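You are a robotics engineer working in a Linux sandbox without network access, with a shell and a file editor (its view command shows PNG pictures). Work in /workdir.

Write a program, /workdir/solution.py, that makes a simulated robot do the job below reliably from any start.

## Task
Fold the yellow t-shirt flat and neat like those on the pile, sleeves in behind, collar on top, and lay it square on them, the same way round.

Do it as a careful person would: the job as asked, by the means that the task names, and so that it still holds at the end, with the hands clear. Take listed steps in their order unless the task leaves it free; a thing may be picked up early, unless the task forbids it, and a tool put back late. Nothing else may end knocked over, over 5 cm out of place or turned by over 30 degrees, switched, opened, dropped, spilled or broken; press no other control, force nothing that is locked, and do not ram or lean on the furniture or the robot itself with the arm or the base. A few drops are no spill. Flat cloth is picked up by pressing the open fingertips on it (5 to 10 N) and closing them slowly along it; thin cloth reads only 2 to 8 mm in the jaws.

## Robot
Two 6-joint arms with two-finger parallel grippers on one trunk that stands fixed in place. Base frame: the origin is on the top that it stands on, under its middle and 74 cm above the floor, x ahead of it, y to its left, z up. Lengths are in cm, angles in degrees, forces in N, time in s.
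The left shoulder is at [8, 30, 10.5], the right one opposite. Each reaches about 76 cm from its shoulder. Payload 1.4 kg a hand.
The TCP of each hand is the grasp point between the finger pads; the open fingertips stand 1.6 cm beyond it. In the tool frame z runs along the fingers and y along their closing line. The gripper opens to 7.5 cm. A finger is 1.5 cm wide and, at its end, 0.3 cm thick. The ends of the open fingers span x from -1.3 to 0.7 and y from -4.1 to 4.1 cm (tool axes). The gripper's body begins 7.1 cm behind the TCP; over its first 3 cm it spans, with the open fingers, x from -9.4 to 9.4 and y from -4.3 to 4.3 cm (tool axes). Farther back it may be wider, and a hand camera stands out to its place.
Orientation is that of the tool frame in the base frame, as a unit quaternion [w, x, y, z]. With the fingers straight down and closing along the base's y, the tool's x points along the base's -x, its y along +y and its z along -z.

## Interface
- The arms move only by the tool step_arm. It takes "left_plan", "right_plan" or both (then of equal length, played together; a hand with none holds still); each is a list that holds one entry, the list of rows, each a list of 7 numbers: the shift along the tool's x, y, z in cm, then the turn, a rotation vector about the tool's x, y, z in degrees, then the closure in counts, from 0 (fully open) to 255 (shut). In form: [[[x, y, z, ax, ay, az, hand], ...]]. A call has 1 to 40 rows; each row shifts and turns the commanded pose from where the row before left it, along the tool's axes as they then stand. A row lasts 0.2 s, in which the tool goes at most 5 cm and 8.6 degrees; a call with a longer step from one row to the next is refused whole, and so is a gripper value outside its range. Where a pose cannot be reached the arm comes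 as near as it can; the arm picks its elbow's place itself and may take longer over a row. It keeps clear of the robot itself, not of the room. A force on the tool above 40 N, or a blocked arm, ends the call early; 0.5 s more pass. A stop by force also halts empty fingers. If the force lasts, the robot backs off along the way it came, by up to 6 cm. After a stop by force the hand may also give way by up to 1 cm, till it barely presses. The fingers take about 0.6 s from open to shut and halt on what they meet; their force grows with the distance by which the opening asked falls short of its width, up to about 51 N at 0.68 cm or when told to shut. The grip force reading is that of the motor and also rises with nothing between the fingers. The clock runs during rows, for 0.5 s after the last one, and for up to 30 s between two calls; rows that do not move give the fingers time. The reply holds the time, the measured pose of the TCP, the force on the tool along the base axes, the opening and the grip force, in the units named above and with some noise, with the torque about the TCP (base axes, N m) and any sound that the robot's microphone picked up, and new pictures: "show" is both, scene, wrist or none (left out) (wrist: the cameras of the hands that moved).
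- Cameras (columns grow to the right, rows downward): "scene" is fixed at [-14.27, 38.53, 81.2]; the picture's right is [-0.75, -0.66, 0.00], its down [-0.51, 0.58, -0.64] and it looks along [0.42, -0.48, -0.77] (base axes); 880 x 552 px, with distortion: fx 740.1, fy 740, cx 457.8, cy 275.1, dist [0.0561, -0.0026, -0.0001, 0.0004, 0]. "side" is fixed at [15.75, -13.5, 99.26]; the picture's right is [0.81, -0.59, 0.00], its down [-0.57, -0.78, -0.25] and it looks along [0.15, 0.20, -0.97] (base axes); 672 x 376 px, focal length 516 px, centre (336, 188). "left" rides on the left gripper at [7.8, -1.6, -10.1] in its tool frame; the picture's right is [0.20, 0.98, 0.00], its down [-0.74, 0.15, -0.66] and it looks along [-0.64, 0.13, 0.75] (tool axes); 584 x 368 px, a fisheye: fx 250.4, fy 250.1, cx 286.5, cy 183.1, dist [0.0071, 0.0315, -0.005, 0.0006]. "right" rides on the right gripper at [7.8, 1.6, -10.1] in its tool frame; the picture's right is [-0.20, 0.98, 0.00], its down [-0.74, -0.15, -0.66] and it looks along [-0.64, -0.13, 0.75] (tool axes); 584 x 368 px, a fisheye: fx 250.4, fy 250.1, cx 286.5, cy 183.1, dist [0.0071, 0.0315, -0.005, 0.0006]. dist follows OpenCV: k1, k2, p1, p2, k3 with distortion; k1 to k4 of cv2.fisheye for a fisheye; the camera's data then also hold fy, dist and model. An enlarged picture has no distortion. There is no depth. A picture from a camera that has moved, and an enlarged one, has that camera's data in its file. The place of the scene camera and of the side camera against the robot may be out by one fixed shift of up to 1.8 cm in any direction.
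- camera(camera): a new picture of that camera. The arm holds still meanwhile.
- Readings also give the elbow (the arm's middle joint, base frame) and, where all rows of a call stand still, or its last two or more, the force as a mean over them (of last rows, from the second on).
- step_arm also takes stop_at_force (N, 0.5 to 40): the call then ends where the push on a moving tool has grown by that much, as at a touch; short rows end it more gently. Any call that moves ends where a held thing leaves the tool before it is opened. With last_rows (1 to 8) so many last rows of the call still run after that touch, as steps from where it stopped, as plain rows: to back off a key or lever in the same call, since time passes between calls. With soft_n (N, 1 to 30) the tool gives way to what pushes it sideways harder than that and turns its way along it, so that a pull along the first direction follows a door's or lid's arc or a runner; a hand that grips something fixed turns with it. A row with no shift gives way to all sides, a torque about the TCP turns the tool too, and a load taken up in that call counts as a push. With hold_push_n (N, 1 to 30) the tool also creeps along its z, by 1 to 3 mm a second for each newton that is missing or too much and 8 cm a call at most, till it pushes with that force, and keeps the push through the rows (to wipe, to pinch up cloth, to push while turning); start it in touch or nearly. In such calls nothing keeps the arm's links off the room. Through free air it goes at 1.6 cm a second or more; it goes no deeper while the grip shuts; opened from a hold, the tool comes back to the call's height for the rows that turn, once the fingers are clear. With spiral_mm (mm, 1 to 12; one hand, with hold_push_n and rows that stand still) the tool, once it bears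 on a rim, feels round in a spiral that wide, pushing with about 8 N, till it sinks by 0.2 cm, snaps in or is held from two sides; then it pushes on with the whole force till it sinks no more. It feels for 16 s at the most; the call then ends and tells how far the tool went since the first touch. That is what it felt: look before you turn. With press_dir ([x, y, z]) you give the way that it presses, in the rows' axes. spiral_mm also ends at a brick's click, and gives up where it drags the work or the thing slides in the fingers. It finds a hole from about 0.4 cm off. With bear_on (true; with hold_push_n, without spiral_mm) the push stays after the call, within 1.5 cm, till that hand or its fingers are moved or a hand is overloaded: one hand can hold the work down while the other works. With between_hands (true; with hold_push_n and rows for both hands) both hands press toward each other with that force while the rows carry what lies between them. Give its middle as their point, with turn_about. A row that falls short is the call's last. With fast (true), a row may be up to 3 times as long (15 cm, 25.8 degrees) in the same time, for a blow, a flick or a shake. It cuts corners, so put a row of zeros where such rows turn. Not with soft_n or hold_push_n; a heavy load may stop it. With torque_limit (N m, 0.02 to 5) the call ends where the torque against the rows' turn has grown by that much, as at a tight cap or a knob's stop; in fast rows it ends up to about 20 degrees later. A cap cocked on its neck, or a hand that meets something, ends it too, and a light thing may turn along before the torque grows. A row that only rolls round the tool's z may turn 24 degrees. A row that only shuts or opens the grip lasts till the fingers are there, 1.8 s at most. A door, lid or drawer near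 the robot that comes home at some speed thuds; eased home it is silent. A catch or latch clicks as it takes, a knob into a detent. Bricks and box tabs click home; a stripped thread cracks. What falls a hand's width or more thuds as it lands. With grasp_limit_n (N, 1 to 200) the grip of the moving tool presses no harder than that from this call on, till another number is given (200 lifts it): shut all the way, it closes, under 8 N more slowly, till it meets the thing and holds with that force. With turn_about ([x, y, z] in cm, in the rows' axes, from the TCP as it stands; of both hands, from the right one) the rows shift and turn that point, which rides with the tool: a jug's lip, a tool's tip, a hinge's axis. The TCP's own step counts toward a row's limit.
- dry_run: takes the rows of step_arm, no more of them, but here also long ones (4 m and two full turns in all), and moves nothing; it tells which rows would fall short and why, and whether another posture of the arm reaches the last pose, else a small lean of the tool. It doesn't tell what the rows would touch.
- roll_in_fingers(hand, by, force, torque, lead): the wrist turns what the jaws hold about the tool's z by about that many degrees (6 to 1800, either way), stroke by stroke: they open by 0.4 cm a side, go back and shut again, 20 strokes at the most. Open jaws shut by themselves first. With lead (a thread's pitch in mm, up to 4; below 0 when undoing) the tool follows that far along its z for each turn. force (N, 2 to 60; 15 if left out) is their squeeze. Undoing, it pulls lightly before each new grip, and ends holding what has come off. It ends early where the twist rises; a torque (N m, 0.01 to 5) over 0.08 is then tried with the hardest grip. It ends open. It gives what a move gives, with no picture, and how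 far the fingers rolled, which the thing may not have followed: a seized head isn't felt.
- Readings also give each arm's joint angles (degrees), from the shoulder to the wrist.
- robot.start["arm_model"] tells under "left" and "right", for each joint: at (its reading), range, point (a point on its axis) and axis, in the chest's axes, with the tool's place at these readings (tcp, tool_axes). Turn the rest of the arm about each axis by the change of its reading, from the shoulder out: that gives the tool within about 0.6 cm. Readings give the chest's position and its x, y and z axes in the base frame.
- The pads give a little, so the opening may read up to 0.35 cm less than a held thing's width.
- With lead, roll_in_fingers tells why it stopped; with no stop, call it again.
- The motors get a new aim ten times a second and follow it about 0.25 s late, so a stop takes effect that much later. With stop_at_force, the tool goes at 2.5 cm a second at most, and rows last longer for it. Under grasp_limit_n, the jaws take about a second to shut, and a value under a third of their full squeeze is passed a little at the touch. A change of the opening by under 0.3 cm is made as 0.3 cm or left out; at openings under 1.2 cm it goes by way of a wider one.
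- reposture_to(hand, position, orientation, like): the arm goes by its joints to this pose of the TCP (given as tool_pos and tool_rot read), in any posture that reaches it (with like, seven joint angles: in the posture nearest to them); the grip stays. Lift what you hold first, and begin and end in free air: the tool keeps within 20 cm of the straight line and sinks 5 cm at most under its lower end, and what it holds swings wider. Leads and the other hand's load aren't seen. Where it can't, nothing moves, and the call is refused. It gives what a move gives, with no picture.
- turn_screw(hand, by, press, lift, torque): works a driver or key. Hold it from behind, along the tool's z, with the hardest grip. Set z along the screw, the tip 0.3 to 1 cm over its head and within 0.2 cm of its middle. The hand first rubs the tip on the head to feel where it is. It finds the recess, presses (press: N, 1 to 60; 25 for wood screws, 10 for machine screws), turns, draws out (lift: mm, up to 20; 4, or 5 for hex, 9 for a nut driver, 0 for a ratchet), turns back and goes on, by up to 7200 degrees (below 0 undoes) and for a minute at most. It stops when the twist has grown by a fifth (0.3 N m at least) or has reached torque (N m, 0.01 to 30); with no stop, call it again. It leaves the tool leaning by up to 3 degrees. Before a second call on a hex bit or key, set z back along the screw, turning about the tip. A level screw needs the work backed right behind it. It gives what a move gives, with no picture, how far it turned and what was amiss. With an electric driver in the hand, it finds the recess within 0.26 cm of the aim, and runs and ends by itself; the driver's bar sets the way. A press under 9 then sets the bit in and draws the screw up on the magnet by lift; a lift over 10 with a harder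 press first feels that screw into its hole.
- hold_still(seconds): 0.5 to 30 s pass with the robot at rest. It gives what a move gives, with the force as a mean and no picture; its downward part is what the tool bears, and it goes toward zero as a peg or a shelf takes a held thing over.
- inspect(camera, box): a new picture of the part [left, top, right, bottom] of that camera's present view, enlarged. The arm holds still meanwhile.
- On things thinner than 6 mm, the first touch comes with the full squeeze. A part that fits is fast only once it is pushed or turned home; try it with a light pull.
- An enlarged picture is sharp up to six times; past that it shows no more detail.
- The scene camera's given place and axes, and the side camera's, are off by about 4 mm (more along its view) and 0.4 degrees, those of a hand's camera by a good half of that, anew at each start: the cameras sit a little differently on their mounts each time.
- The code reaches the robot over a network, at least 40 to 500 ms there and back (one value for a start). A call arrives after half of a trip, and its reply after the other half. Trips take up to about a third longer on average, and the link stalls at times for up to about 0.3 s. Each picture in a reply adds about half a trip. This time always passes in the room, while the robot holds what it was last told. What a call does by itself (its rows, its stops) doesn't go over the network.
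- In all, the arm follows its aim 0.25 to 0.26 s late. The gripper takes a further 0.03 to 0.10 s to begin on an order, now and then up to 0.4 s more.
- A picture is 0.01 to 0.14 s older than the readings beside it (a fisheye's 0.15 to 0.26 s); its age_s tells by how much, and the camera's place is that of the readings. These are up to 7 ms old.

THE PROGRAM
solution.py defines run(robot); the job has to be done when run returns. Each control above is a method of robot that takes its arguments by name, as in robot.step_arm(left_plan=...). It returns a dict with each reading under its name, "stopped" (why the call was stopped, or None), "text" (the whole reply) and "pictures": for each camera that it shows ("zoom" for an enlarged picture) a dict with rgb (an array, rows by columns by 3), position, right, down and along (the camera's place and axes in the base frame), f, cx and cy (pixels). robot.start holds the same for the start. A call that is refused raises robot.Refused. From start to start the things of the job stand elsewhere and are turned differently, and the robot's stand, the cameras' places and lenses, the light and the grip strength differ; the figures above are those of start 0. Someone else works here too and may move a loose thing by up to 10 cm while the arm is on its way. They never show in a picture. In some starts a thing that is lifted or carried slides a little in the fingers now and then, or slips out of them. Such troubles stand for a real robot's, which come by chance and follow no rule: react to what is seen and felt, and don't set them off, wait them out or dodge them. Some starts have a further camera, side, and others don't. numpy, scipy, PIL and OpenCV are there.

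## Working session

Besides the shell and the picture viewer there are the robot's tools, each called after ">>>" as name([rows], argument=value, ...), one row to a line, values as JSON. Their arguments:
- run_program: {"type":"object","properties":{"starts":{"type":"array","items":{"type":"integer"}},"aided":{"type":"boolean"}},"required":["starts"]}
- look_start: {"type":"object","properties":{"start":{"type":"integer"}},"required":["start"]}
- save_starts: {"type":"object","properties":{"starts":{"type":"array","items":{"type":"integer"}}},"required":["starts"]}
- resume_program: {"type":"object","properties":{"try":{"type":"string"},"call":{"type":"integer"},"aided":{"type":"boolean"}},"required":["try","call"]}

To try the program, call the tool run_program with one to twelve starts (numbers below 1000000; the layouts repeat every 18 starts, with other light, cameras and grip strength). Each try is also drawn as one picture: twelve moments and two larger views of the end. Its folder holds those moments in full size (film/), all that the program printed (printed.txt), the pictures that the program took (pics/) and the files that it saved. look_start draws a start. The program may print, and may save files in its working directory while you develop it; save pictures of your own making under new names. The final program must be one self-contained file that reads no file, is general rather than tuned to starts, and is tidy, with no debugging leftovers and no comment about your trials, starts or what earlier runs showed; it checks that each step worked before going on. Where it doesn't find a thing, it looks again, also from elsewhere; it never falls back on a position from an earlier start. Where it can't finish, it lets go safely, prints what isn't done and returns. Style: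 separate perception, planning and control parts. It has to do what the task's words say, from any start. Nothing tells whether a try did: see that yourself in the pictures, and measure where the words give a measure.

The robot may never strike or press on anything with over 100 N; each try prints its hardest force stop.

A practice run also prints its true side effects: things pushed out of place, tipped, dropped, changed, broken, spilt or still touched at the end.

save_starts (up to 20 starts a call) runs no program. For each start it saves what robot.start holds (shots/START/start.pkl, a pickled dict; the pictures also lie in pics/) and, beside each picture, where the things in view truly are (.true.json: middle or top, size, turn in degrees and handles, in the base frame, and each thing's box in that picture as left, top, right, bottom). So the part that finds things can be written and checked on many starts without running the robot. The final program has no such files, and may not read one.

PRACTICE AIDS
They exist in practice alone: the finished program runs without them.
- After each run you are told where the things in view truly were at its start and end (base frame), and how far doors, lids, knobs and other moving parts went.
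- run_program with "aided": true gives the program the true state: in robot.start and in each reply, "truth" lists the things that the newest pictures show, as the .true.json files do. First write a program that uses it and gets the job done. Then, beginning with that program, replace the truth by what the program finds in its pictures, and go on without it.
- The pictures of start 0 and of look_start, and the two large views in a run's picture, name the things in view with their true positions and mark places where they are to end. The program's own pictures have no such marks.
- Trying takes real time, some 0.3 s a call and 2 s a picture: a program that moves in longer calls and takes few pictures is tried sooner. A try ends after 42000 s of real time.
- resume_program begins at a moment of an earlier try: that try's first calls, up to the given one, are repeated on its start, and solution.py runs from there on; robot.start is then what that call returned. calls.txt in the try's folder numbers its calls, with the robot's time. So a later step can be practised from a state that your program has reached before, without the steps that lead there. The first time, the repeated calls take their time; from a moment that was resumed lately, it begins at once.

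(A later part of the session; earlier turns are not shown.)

View /workdir/tmp/a.jpg

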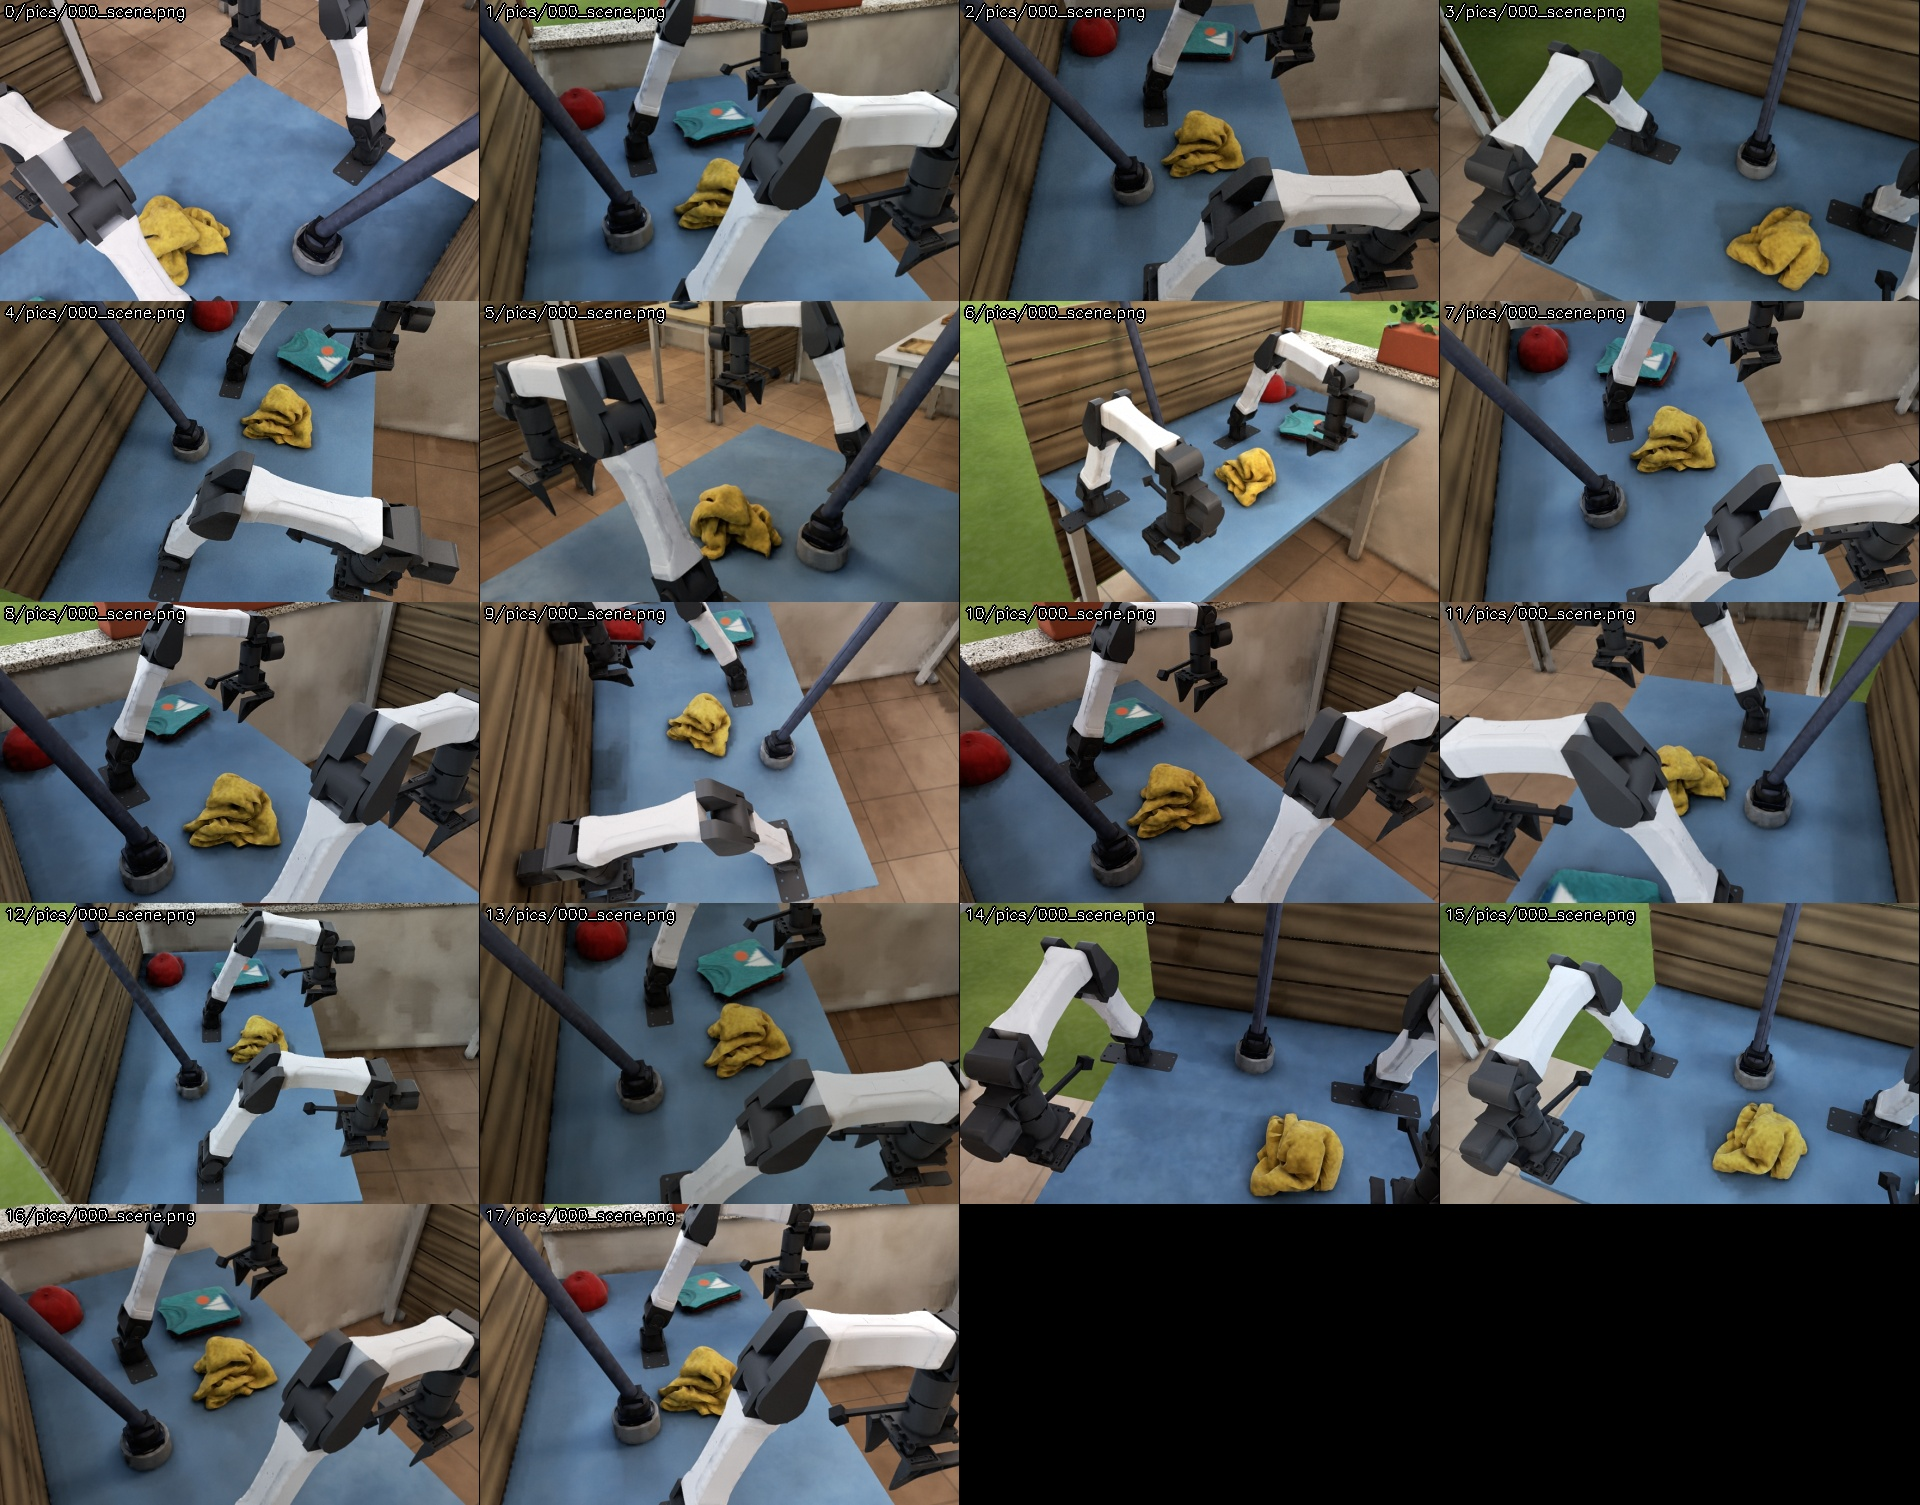

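View /workdir/tmp/b.jpg

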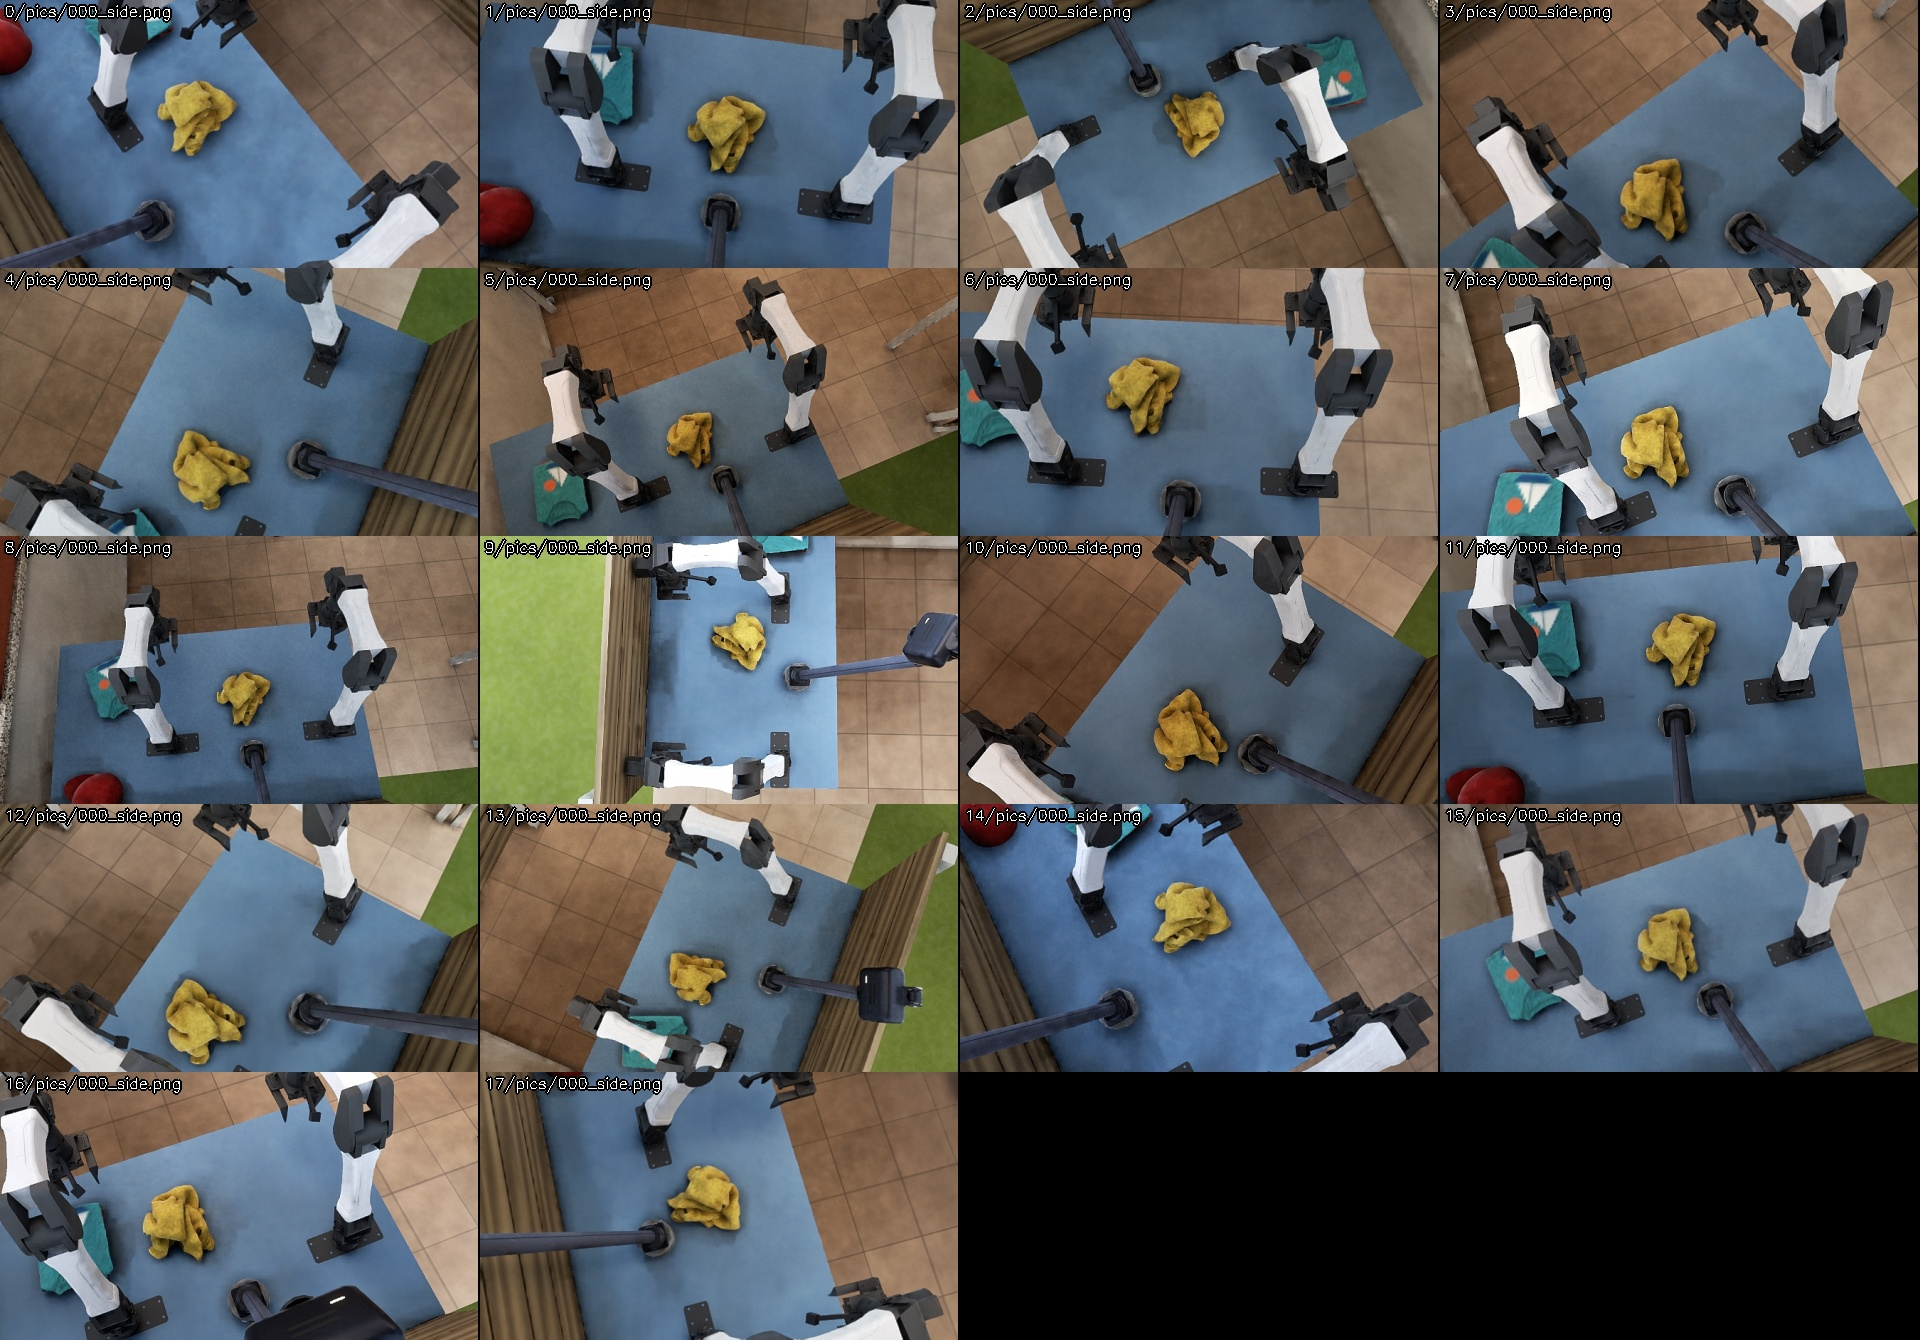

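>>> save_starts(starts=[18,19,20,21,27,45,100,101,102,103,1000,1001,1002,5003,77777,123456])

```text
shots/18: start.pkl, pics/000_scene.true.json, pics/000_right.true.json, pics/000_left.true.json, pics/000_side.true.json
shots/19: start.pkl, pics/000_scene.true.json, pics/000_right.true.json, pics/000_left.true.json, pics/000_side.true.json
shots/20: start.pkl, pics/000_scene.true.json, pics/000_right.true.json, pics/000_left.true.json, pics/000_side.true.json
shots/21: start.pkl, pics/000_scene.true.json, pics/000_right.true.json, pics/000_left.true.json, pics/000_side.true.json
shots/27: start.pkl, pics/000_scene.true.json, pics/000_right.true.json, pics/000_left.true.json, pics/000_side.true.json
shots/45: start.pkl, pics/000_scene.true.json, pics/000_right.true.json, pics/000_left.true.json, pics/000_side.true.json
shots/100: start.pkl, pics/000_scene.true.json, pics/000_right.true.json, pics/000_left.true.json, pics/000_side.true.json
shots/101: start.pkl, pics/000_scene.true.json, pics/000_right.true.json, pics/000_left.true.json, pics/000_side.true.json
shots/102: start.pkl, pics/000_scene.true.json, pics/000_right.true.json, pics/000_left.true.json, pics/000_side.true.json
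shots/103: start.pkl, pics/000_scene.true.json, pics/000_right.true.json, pics/000_left.true.json, pics/000_side.true.json
shots/1000: start.pkl, pics/000_scene.true.json, pics/000_right.true.json, pics/000_left.true.json, pics/000_side.true.json
shots/1001: start.pkl, pics/000_scene.true.json, pics/000_right.true.json, pics/000_left.true.json, pics/000_side.true.json
shots/1002: start.pkl, pics/000_scene.true.json, pics/000_right.true.json, pics/000_left.true.json, pics/000_side.true.json
shots/5003: start.pkl, pics/000_scene.true.json, pics/000_right.true.json, pics/000_left.true.json, pics/000_side.true.json
shots/77777: start.pkl, pics/000_scene.true.json, pics/000_right.true.json, pics/000_left.true.json, pics/000_side.true.json
shots/123456: start.pkl, pics/000_scene.true.json, pics/000_right.true.json, pics/000_left.true.json, pics/000_side.true.json
```

```bash
cd /workdir && python3 -c "
import pickle,json,glob
for i in [18, 19, 20, 21, 27, 45, 100, 101, 102, 103, 1000, 1001, 1002, 5003, 77777, 123456]:
    s=pickle.load(open(f'shots/{i}/start.pkl','rb'))
    print(i,i%18,[(n,p['position'],p['f'],p['rgb'].shape) for n,p in s['pictures'].items() if n in('scene','side')], s['pictures']['left']['f'])
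    d={}
    for f in glob.glob(f'shots/{i}/pics/*.true.json'):
        j=json.load(open(f))
        for t in j['things']:
            d[t['name']]=t['centre'],t.get('yaw'),t.get('top_z')
    print('   ',d)
"; python3 -V; python3 -c "
import pkgutil; print([m.name for m in pkgutil.iter_modules() if 'site-packages' in str(m.module_finder) or 'dist-packages' in str(m.module_finder)])"; lscpu | head -30
```

```text
18 0 [('scene', array([-23.38,  41.58,  72.56]), 740.1, (552, 880, 3)), ('side', array([ 20.71, -11.71,  99.68]), 409.1, (376, 672, 3))] 250.4
    {'yellow t-shirt': ([24.2, 17.5, 3.6], None, 10.9), 'folded teal t-shirt': ([24.0, 51.3, 3.1], 87.0, None), 'folded red t-shirt': ([24.2, 52.4, 1.0], 85.0, None)}
19 1 [('scene', array([ -3.86, -58.51,  72.  ]), 740.1, (552, 880, 3)), ('side', array([25.06, 18.19, 99.38]), 372.9, (376, 672, 3))] 250.4
    {'yellow t-shirt': ([21.8, 1.8, 3.6], None, 10.9), 'folded teal t-shirt': ([29.3, 37.1, 3.1], 97.0, None), 'folded red t-shirt': ([29.1, 37.5, 1.0], 94.0, None)}
20 2 [('scene', array([  4.93, -60.41,  73.77]), 740.1, (552, 880, 3)), ('side', array([26.99, 16.69, 99.9 ]), 456.1, (376, 672, 3))] 250.4
    {'yellow t-shirt': ([18.4, 9.7, 3.6], None, 10.9), 'folded teal t-shirt': ([22.6, 55.8, 3.1], 79.0, None), 'folded red t-shirt': ([22.9, 57.0, 1.0], 76.0, None)}
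21 3 [('scene', array([ 4.5 , 46.92, 85.89]), 740.1, (552, 880, 3)), ('side', array([ 20.89, -13.06, 101.07]), 356.8, (376, 672, 3))] 250.4
    {'yellow t-shirt': ([21.1, 12.8, 3.6], None, 10.9), 'folded teal t-shirt': ([25.7, 53.1, 3.1], 115.0, None), 'folded red t-shirt': ([25.5, 54.1, 1.0], 113.0, None)}
27 9 [('scene', array([15.31, 49.15, 86.12]), 666.3, (552, 880, 3)), ('side', array([ 26.31, -12.97, 101.01]), 439.6, (376, 672, 3))] 250.4
    {'yellow t-shirt': ([20.6, -13.6, 3.6], None, 10.9), 'sun cap': ([43.0, -64.0, 4.7], -20.0, None), 'folded teal t-shirt': ([7.5, -55.1, 3.1], -85.0, None), 'folded red t-shirt': ([7.7, -55.7, 1.0], -88.0, None)}
45 9 [('scene', array([13.06, 58.26, 78.02]), 690.3, (552, 880, 3)), ('side', array([-5.76,  4.35, 99.29]), 516.5, (376, 672, 3))] 250.4
    {'yellow t-shirt': ([20.6, -13.6, 3.6], None, 10.9), 'sun cap': ([43.0, -64.0, 4.7], -20.0, None), 'folded teal t-shirt': ([7.5, -55.1, 3.1], -85.0, None), 'folded red t-shirt': ([7.7, -55.7, 1.0], -88.0, None)}
100 10 [('scene', array([-16.73, -56.25,  71.11]), 740.1, (552, 880, 3)), ('side', array([38.23, -4.13, 99.91]), 413.8, (376, 672, 3))] 250.4
    {'yellow t-shirt': ([18.2, 6.5, 3.6], None, 10.9), 'folded teal t-shirt': ([24.9, 44.8, 3.1], 93.0, None), 'folded red t-shirt': ([24.8, 45.5, 1.0], 90.0, None)}
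101 11 [('scene', array([  6.84,  79.38, 106.85]), 740.1, (552, 880, 3)), ('side', array([ 25.95,   4.54, 102.58]), 375.8, (376, 672, 3))] 250.4
    {'yellow t-shirt': ([20.9, -3.6, 3.6], None, 10.9), 'folded teal t-shirt': ([26.5, 34.2, 3.1], 91.0, None), 'folded red t-shirt': ([26.5, 35.1, 1.0], 88.0, None)}
102 12 [('scene', array([ 15.92, -72.83, 111.29]), 740.1, (552, 880, 3)), ('side', array([ 19.99,   5.5 , 101.83]), 453.8, (376, 672, 3))] 250.4
    {'yellow t-shirt': ([22.8, 16.3, 3.6], None, 10.9), 'folded teal t-shirt': ([17.7, 57.3, 3.1], 99.0, None), 'folded red t-shirt': ([17.4, 57.5, 1.0], 96.0, None)}
103 13 [('scene', array([ 11.59, -50.81,  82.98]), 740.1, (552, 880, 3)), ('side', array([ 26.87,   4.92, 100.96]), 362.7, (376, 672, 3))] 250.4
    {'yellow t-shirt': ([25.9, 9.7, 3.6], None, 10.9), 'folded teal t-shirt': ([30.0, 35.5, 3.1], 110.0, None), 'folded red t-shirt': ([29.7, 36.1, 1.0], 107.0, None)}
1000 10 [('scene', array([82.95,  0.53, 68.37]), 740.1, (552, 880, 3)), ('side', array([-7.67, -1.1 , 99.71]), 516.5, (376, 672, 3))] 250.4
    {'yellow t-shirt': ([18.2, 6.5, 3.6], None, 10.9), 'folded teal t-shirt': ([24.9, 44.8, 3.1], 93.0, None), 'folded red t-shirt': ([24.8, 45.5, 1.0], 90.0, None)}
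1001 11 [('scene', array([ 13.93,  77.45, 109.04]), 740.1, (552, 880, 3)), ('side', array([  8.64,  13.14, 102.02]), 445.7, (376, 672, 3))] 250.4
    {'yellow t-shirt': ([20.9, -3.6, 3.6], None, 10.9), 'folded teal t-shirt': ([26.5, 34.2, 3.1], 91.0, None), 'folded red t-shirt': ([26.5, 35.1, 1.0], 88.0, None)}
1002 12 [('scene', array([-24.32,  40.54,  77.05]), 740.1, (552, 880, 3)), ('side', array([ 29.88,  -0.79, 101.14]), 360.7, (376, 672, 3))] 250.4
    {'yellow t-shirt': ([22.8, 16.3, 3.6], None, 10.9), 'folded teal t-shirt': ([17.7, 57.3, 3.1], 99.0, None), 'folded red t-shirt': ([17.4, 57.5, 1.0], 96.0, None)}
5003 17 [('scene', array([ 8.42, 53.46, 81.66]), 740.1, (552, 880, 3)), ('side', array([ 33.73,   2.37, 100.73]), 384.0, (376, 672, 3))] 250.4
    {'yellow t-shirt': ([16.6, 7.1, 3.6], None, 10.9), 'folded teal t-shirt': ([24.7, 54.4, 3.1], 112.0, None), 'folded red t-shirt': ([24.5, 55.1, 1.0], 109.0, None)}
77777 17 [('scene', array([78.72,  4.26, 74.41]), 740.1, (552, 880, 3)), ('side', array([  9.78,  15.34, 100.57]), 516.5, (376, 672, 3))] 250.4
    {'yellow t-shirt': ([16.6, 7.1, 3.6], None, 10.9), 'folded teal t-shirt': ([24.7, 54.4, 3.1], 112.0, None), 'folded red t-shirt': ([24.5, 55.1, 1.0], 109.0, None)}
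123456 12 [('scene', array([ 21.26, -50.1 ,  84.58]), 626.3, (552, 880, 3)), ('side', array([19.65, 19.22, 99.7 ]), 384.9, (376, 672, 3))] 250.4
    {'yellow t-shirt': ([22.8, 16.3, 3.6], None, 10.9), 'folded teal t-shirt': ([17.7, 57.3, 3.1], 99.0, None), 'folded red t-shirt': ([17.4, 57.5, 1.0], 96.0, None)}
Python 3.13.15
['OpenGL', 'PIL', 'absl', 'etils', 'fsspec', 'glfw', 'importlib_resources', 'mujoco', 'numpy', 'scipy', 'typing_extensions', 'zipp']bash: lscpu: command not found
```

>>> run_program(starts=[1], aided=true)

```text
start 1: the program ran to its end; ended at 12 s after 9 calls; force stops 0; side effects: child tee is still touched; picture: runs/003_start1/film.png
truly, at the start (base frame, cm): yellow t-shirt middle [21.8, 1.8, 3.6], its own corners (two of the hem, then the upper outer ends) [[22.5, 2.5, 2.4], [22.0, 3.2, 0.1], [19.4, -2.4, 0.1], [20.8, 11.9, 0.1]], the middle of its top edge [15.1, 3.9, 0.5], 18% lying open; folded teal t-shirt middle [29.3, 37.1, 3.1], turned 97.0 degrees; folded red t-shirt middle [29.1, 37.5, 1.0], turned 94.0 degrees
truly, at the end (base frame, cm): yellow t-shirt middle [22.5, 1.0, 12.9], its own corners (two of the hem, then the upper outer ends) [[24.4, 0.8, 14.3], [21.7, 1.1, 12.6], [17.1, -3.2, 0.8], [22.3, 6.0, 4.5]], the middle of its top edge [13.1, 2.4, 12.6], 15% lying open; folded teal t-shirt middle [29.3, 37.1, 3.1], turned 97.0 degrees; folded red t-shirt middle [29.1, 37.5, 1.0], turned 94.0 degrees
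 25] real 94.3
time: 11.9
left_tool_pos: [22.0, 1.76, 16.13]
left_tool_rot: [-0.009, -0.002, 1.0, -0.003]
left_wrist_force: [-1.0, 0.6, -1.3]
left_torque: [-0.01, 0.02, 0.02]
left_width: 1.13
left_grasp_force: 54.6
left_joint angles: [53.7, 17.9, 0.0, 75.7, 86.7, 89.0, 53.9]
left_elbow: [12.0, 21.81, 35.61]
left hand out of reach, approached as far as the arm can: row 7 (row 7: joint 4 at its end (1 is at the shoulder); short by 0.7 cm and 0.0 degrees)
right_tool_pos: [39.83, -29.46, 12.15]
right_tool_rot: [-0.01, 0.002, 1.0, 0.004]
right_wrist_force: [0.6, 0.1, 0.1]
right_torque: [0.03, -0.01, 0.0]
right_width: 7.51
right_grasp_force: 0.1
right_joint angles: [0.6, 25.9, 0.0, 73.7, 81.6, 89.5, 0.7]
right_elbow: [19.5, -29.9, 34.22]
left joints allow a turn about the tool's z of: [10.0, -60.0]
chest position: [-0.02, 0.0, 10.49]
chest axes: [[1.0, 0.0, 0.0], [0.0, 1.0, 0.0], [0.0, 0.0, 1.0]]
[{'name': 'yellow t-shirt', 'centre': [22.6, 0.7, 12.9], 'corners': [[10.1, 4.0, 15.0], [11.4, -4.7, 8.0], [31.1, -3.9, 11.8], [30.4, 5.2, 10.3]], 'top_z': 21.5, 'own_corners': [[24.6, 0.6, 14.3], [21.9, 0.8, 12.6], [17.2, -3.6, 0.8], [22.4, 5.8, 4.5]], 'lies_open': 0.15, 'neck': [13.3, 2.2, 12.5]}, {'name': 'folded teal t-shirt', 'centre': [29.3, 37.1, 3.1], 'size': [18.9, 22.9, 2.1], 'yaw': 97.0, 'tilt': 0, 'foot_top_z': [2.1, 4.2]}, {'name': 'folded red t-shirt', 'centre': [29.1, 37.5, 1.0], 'size': [18.9, 22.9, 2.1], 'yaw': 94.0, 'tilt': 0, 'foot_top_z': [-0.2, 2.2]}]
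{'stopped': None, 'text': 'left hand would fall short: row 1, 2, 3, 4, 5, 6, 7, 8 (row 1: joint 4 at its end (1 is at the shoulder); short by 5.0 cm and 0.0 degrees; no clear posture reaches the last pose from here)', 'left hand would fall short': 'row 1, 2, 3, 4, 5, 6, 7, 8 (row 1: joint 4 at its end (1 is at the shoulder); short by 5.0 cm and 0.0 degrees; no clear posture reaches the last pose from here)', 'truth': [{'name': 'yellow t-shirt', 'centre': [22.5, 1.0, 12.9], 'corners': [[10.0, 4.2, 15.1], [11.3, -4.3, 8.0], [31.4, -3.2, 12.8], [30.2, 5.5, 10.3]], 'top_z': 21.5, 'own_corners': [[24.4, 0.8, 14.3], [21.7, 1.0, 12.6], [17.1, -3.2, 0.8], [22.1, 6.3, 4.6]], 'lies_open': 0.15, 'neck': [13.2, 2.5, 12.6]}, {'name': 'folded teal t-shirt', 'centre': [29.3, 37.1, 3.1], 'size': [18.9, 22.9, 2.1], 'yaw': 97.0, 'tilt': 0, 'foot_top_z': [2.1, 4.2]}, {'name': 'folded red t-shirt', 'centre': [29.1, 37.5, 1.0], 'size': [18.9, 22.9, 2.1], 'yaw': 94.0, 'tilt': 0, 'foot_top_z': [-0.2, 2.2]}], 'pictures': {}}
```

```bash
cd /workdir; ls -R runs/003_start1 | head -70; cat runs/003_start1/calls.txt | cut -c1-200; grep -v -E "^right_|^chest|^\[\{" runs/003_start1/printed.txt | cut -c1-600
```

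```text
runs/003_start1:
calls.txt
film
film.png
pics
printed.txt
solution.py

runs/003_start1/film:
00_0s.png
01_0s.png
02_5s.png
03_5s.png
04_5s.png
05_5s.png
06_12s.png
07_12s.png
08_12s.png
09_12s.png
10_12s.png
11_12s.png

runs/003_start1/pics:
000_left.json
000_left.png
000_right.json
000_right.png
000_scene.json
000_scene.png
000_side.json
000_side.png
001_zoom.json
001_zoom.png
005_left.json
005_left.png
005_scene.json
005_scene.png
006_left.json
006_left.png
008_left.json
008_left.png
008_scene.json
008_scene.png
1 0.1 s inspect
2 1.1 s step_arm
3 2.2 s step_arm
4 3.2 s step_arm
5 5.4 s step_arm
6 7.7 s step_arm
7 9.9 s step_arm
8 11.9 s step_arm
9 12.1 s dry_run
['Refused', 'start']
2.69 times; it has an f, cx and cy of its own
{'zoom': {'position': array([  4.37,   1.11, 100.47]), 'right': array([ 0.1431, -0.9897,  0.    ]), 'down': array([-0.9758, -0.1411, -0.1668]), 'along': array([ 0.1651,  0.0239, -0.986 ]), 'f': 1387.2, 'cx': 311.8, 'cy': 201.4, 'age_s': 0.1, 'rgb': (376, 672, 3)}} 0.4141392707824707
CMD [39.7, 29.45, 20] real 1.1
time: 1.1
left_tool_pos: [39.85, 29.38, 15.17]
left_tool_rot: [0.004, -0.002, 1.0, -0.006]
left_wrist_force: [-3.6, -0.6, -2.0]
left_torque: [-0.01, 0.01, 0.02]
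left_width: 7.51
left_grasp_force: 0.1
left_joint angles: [0.6, 25.3, 0.0, 67.4, 86.8, 89.3, 0.8]
left_elbow: [19.3, 29.9, 34.4]
left hand out of reach, approached as far as the arm can: row 2 (row 2: joint 4 at its end (1 is at the shoulder); short by 0.7 cm and 0.0 degrees)
left joints allow a turn about the tool's z of: [120.0, -120.0]
CMD [39.7, 29.45, 20] real 1.7
time: 2.2
left_tool_pos: [39.52, 29.39, 15.2]
left_tool_rot: [-0.002, -0.002, 1.0, -0.006]
left_wrist_force: [-3.3, 1.1, -1.7]
left_mean force: [-3.62, -0.01, -2.09]
left_torque: [0.01, -0.05, 0.01]
left_width: 7.51
left_grasp_force: 0.1
left_joint angles: [0.6, 25.3, 0.0, 67.4, 87.5, 89.3, 0.8]
left_elbow: [19.3, 29.9, 34.4]
left joints allow a turn about the tool's z of: [120.0, -120.0]
CMD [39.7, 29.45, 20] real 2.3
time: 3.2
left_tool_pos: [39.52, 29.39, 15.2]
left_tool_rot: [-0.002, -0.002, 1.0, -0.006]
left_wrist_force: [-4.4, 0.6, -3.0]
left_mean force: [-3.8, 0.31, -1.83]
left_torque: [0.03, -0.02, 0.0]
left_width: 7.51
left_grasp_force: 0.2
left_joint angles: [0.6, 25.3, 0.0, 67.4, 87.5, 89.3, 0.8]
left_elbow: [19.3, 29.9, 34.4]
left joints allow a turn about the tool's z of: [120.0, -120.0]
CMD [np.float64(21.8), np.float64(1.8), 20] real 4.7
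time: 5.4
left_tool_pos: [21.27, 2.21, 15.16]
left_tool_rot: [-0.008, 0.016, 1.0, -0.009]
left_wrist_force: [-3.1, 2.5, -2.6]
left_torque: [-0.01, -0.05, -0.06]
left_width: 7.51
left_grasp_force: 0.1
left_joint angles: [54.2, 15.4, 0.0, 81.2, 83.1, 88.6, 52.4]
left_elbow: [11.29, 22.71, 36.0]
left joints allow a turn about the tool's z of: [180.0, -60.0]
CMD [np.float64(21.8), np.float64(1.8), 6] real 18.9
time: 7.7
left_tool_pos: [21.29, 1.91, 2.76]
left_tool_rot: [-0.011, 0.002, 1.0, -0.005]
left_wrist_force: [-0.9, 0.7, 8.5]
left_torque: [0.26, -0.05, 0.03]
left_width: 7.51
left_grasp_force: 0.2
left_joint angles: [54.3, 19.3, 0.0, 104.7, 56.2, 88.6, 54.1]
left_elbow: [12.3, 21.3, 35.39]
left joints allow a turn about the tool's z of: [180.0, -60.0]
CMD [np.float64(21.8), np.float64(1.8), 6] real 57.5
time: 9.9
left_tool_pos: [21.28, 2.21, 2.62]
left_tool_rot: [-0.013, -0.001, 1.0, -0.002]
left_wrist_force: [-1.2, 2.7, 10.2]
left_mean force: [-0.48, 1.58, 9.53]
left_torque: [0.06, -0.11, 0.02]
left_width: 1.19
left_grasp_force: 57.1
left_joint angles: [54.0, 19.3, 0.0, 105.0, 56.4, 88.7, 54.1]
left_elbow: [12.3, 21.3, 35.39]
left joints allow a turn about the tool's z of: [180.0, -60.0]
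CMD [np.float64(21.8), np.float64(1.8), 25] real 94.3
time: 11.9
left_tool_pos: [22.0, 1.76, 16.13]
left_tool_rot: [-0.009, -0.002, 1.0, -0.003]
left_wrist_force: [-1.0, 0.6, -1.3]
left_torque: [-0.01, 0.02, 0.02]
left_width: 1.13
left_grasp_force: 54.6
left_joint angles: [53.7, 17.9, 0.0, 75.7, 86.7, 89.0, 53.9]
left_elbow: [12.0, 21.81, 35.61]
left hand out of reach, approached as far as the arm can: row 7 (row 7: joint 4 at its end (1 is at the shoulder); short by 0.7 cm and 0.0 degrees)
left joints allow a turn about the tool's z of: [10.0, -60.0]
{'stopped': None, 'text': 'left hand would fall short: row 1, 2, 3, 4, 5, 6, 7, 8 (row 1: joint 4 at its end (1 is at the shoulder); short by 5.0 cm and 0.0 degrees; no clear posture reaches the last pose from here)', 'left hand would fall short': 'row 1, 2, 3, 4, 5, 6, 7, 8 (row 1: joint 4 at its end (1 is at the shoulder); short by 5.0 cm and 0.0 degrees; no clear posture reaches the last pose from here)', 'truth': [{'name': 'yellow t-shirt', 'centre': [22.5, 1.0, 12.9], 'corners': [[10.0, 4.2, 15.1], [11.3, -4.3, 8.0], [31.4, -3.2, 12.8], [30.2, 5.5, 10.3]], 'top_z': 21.5, 'own_corners': [[
```

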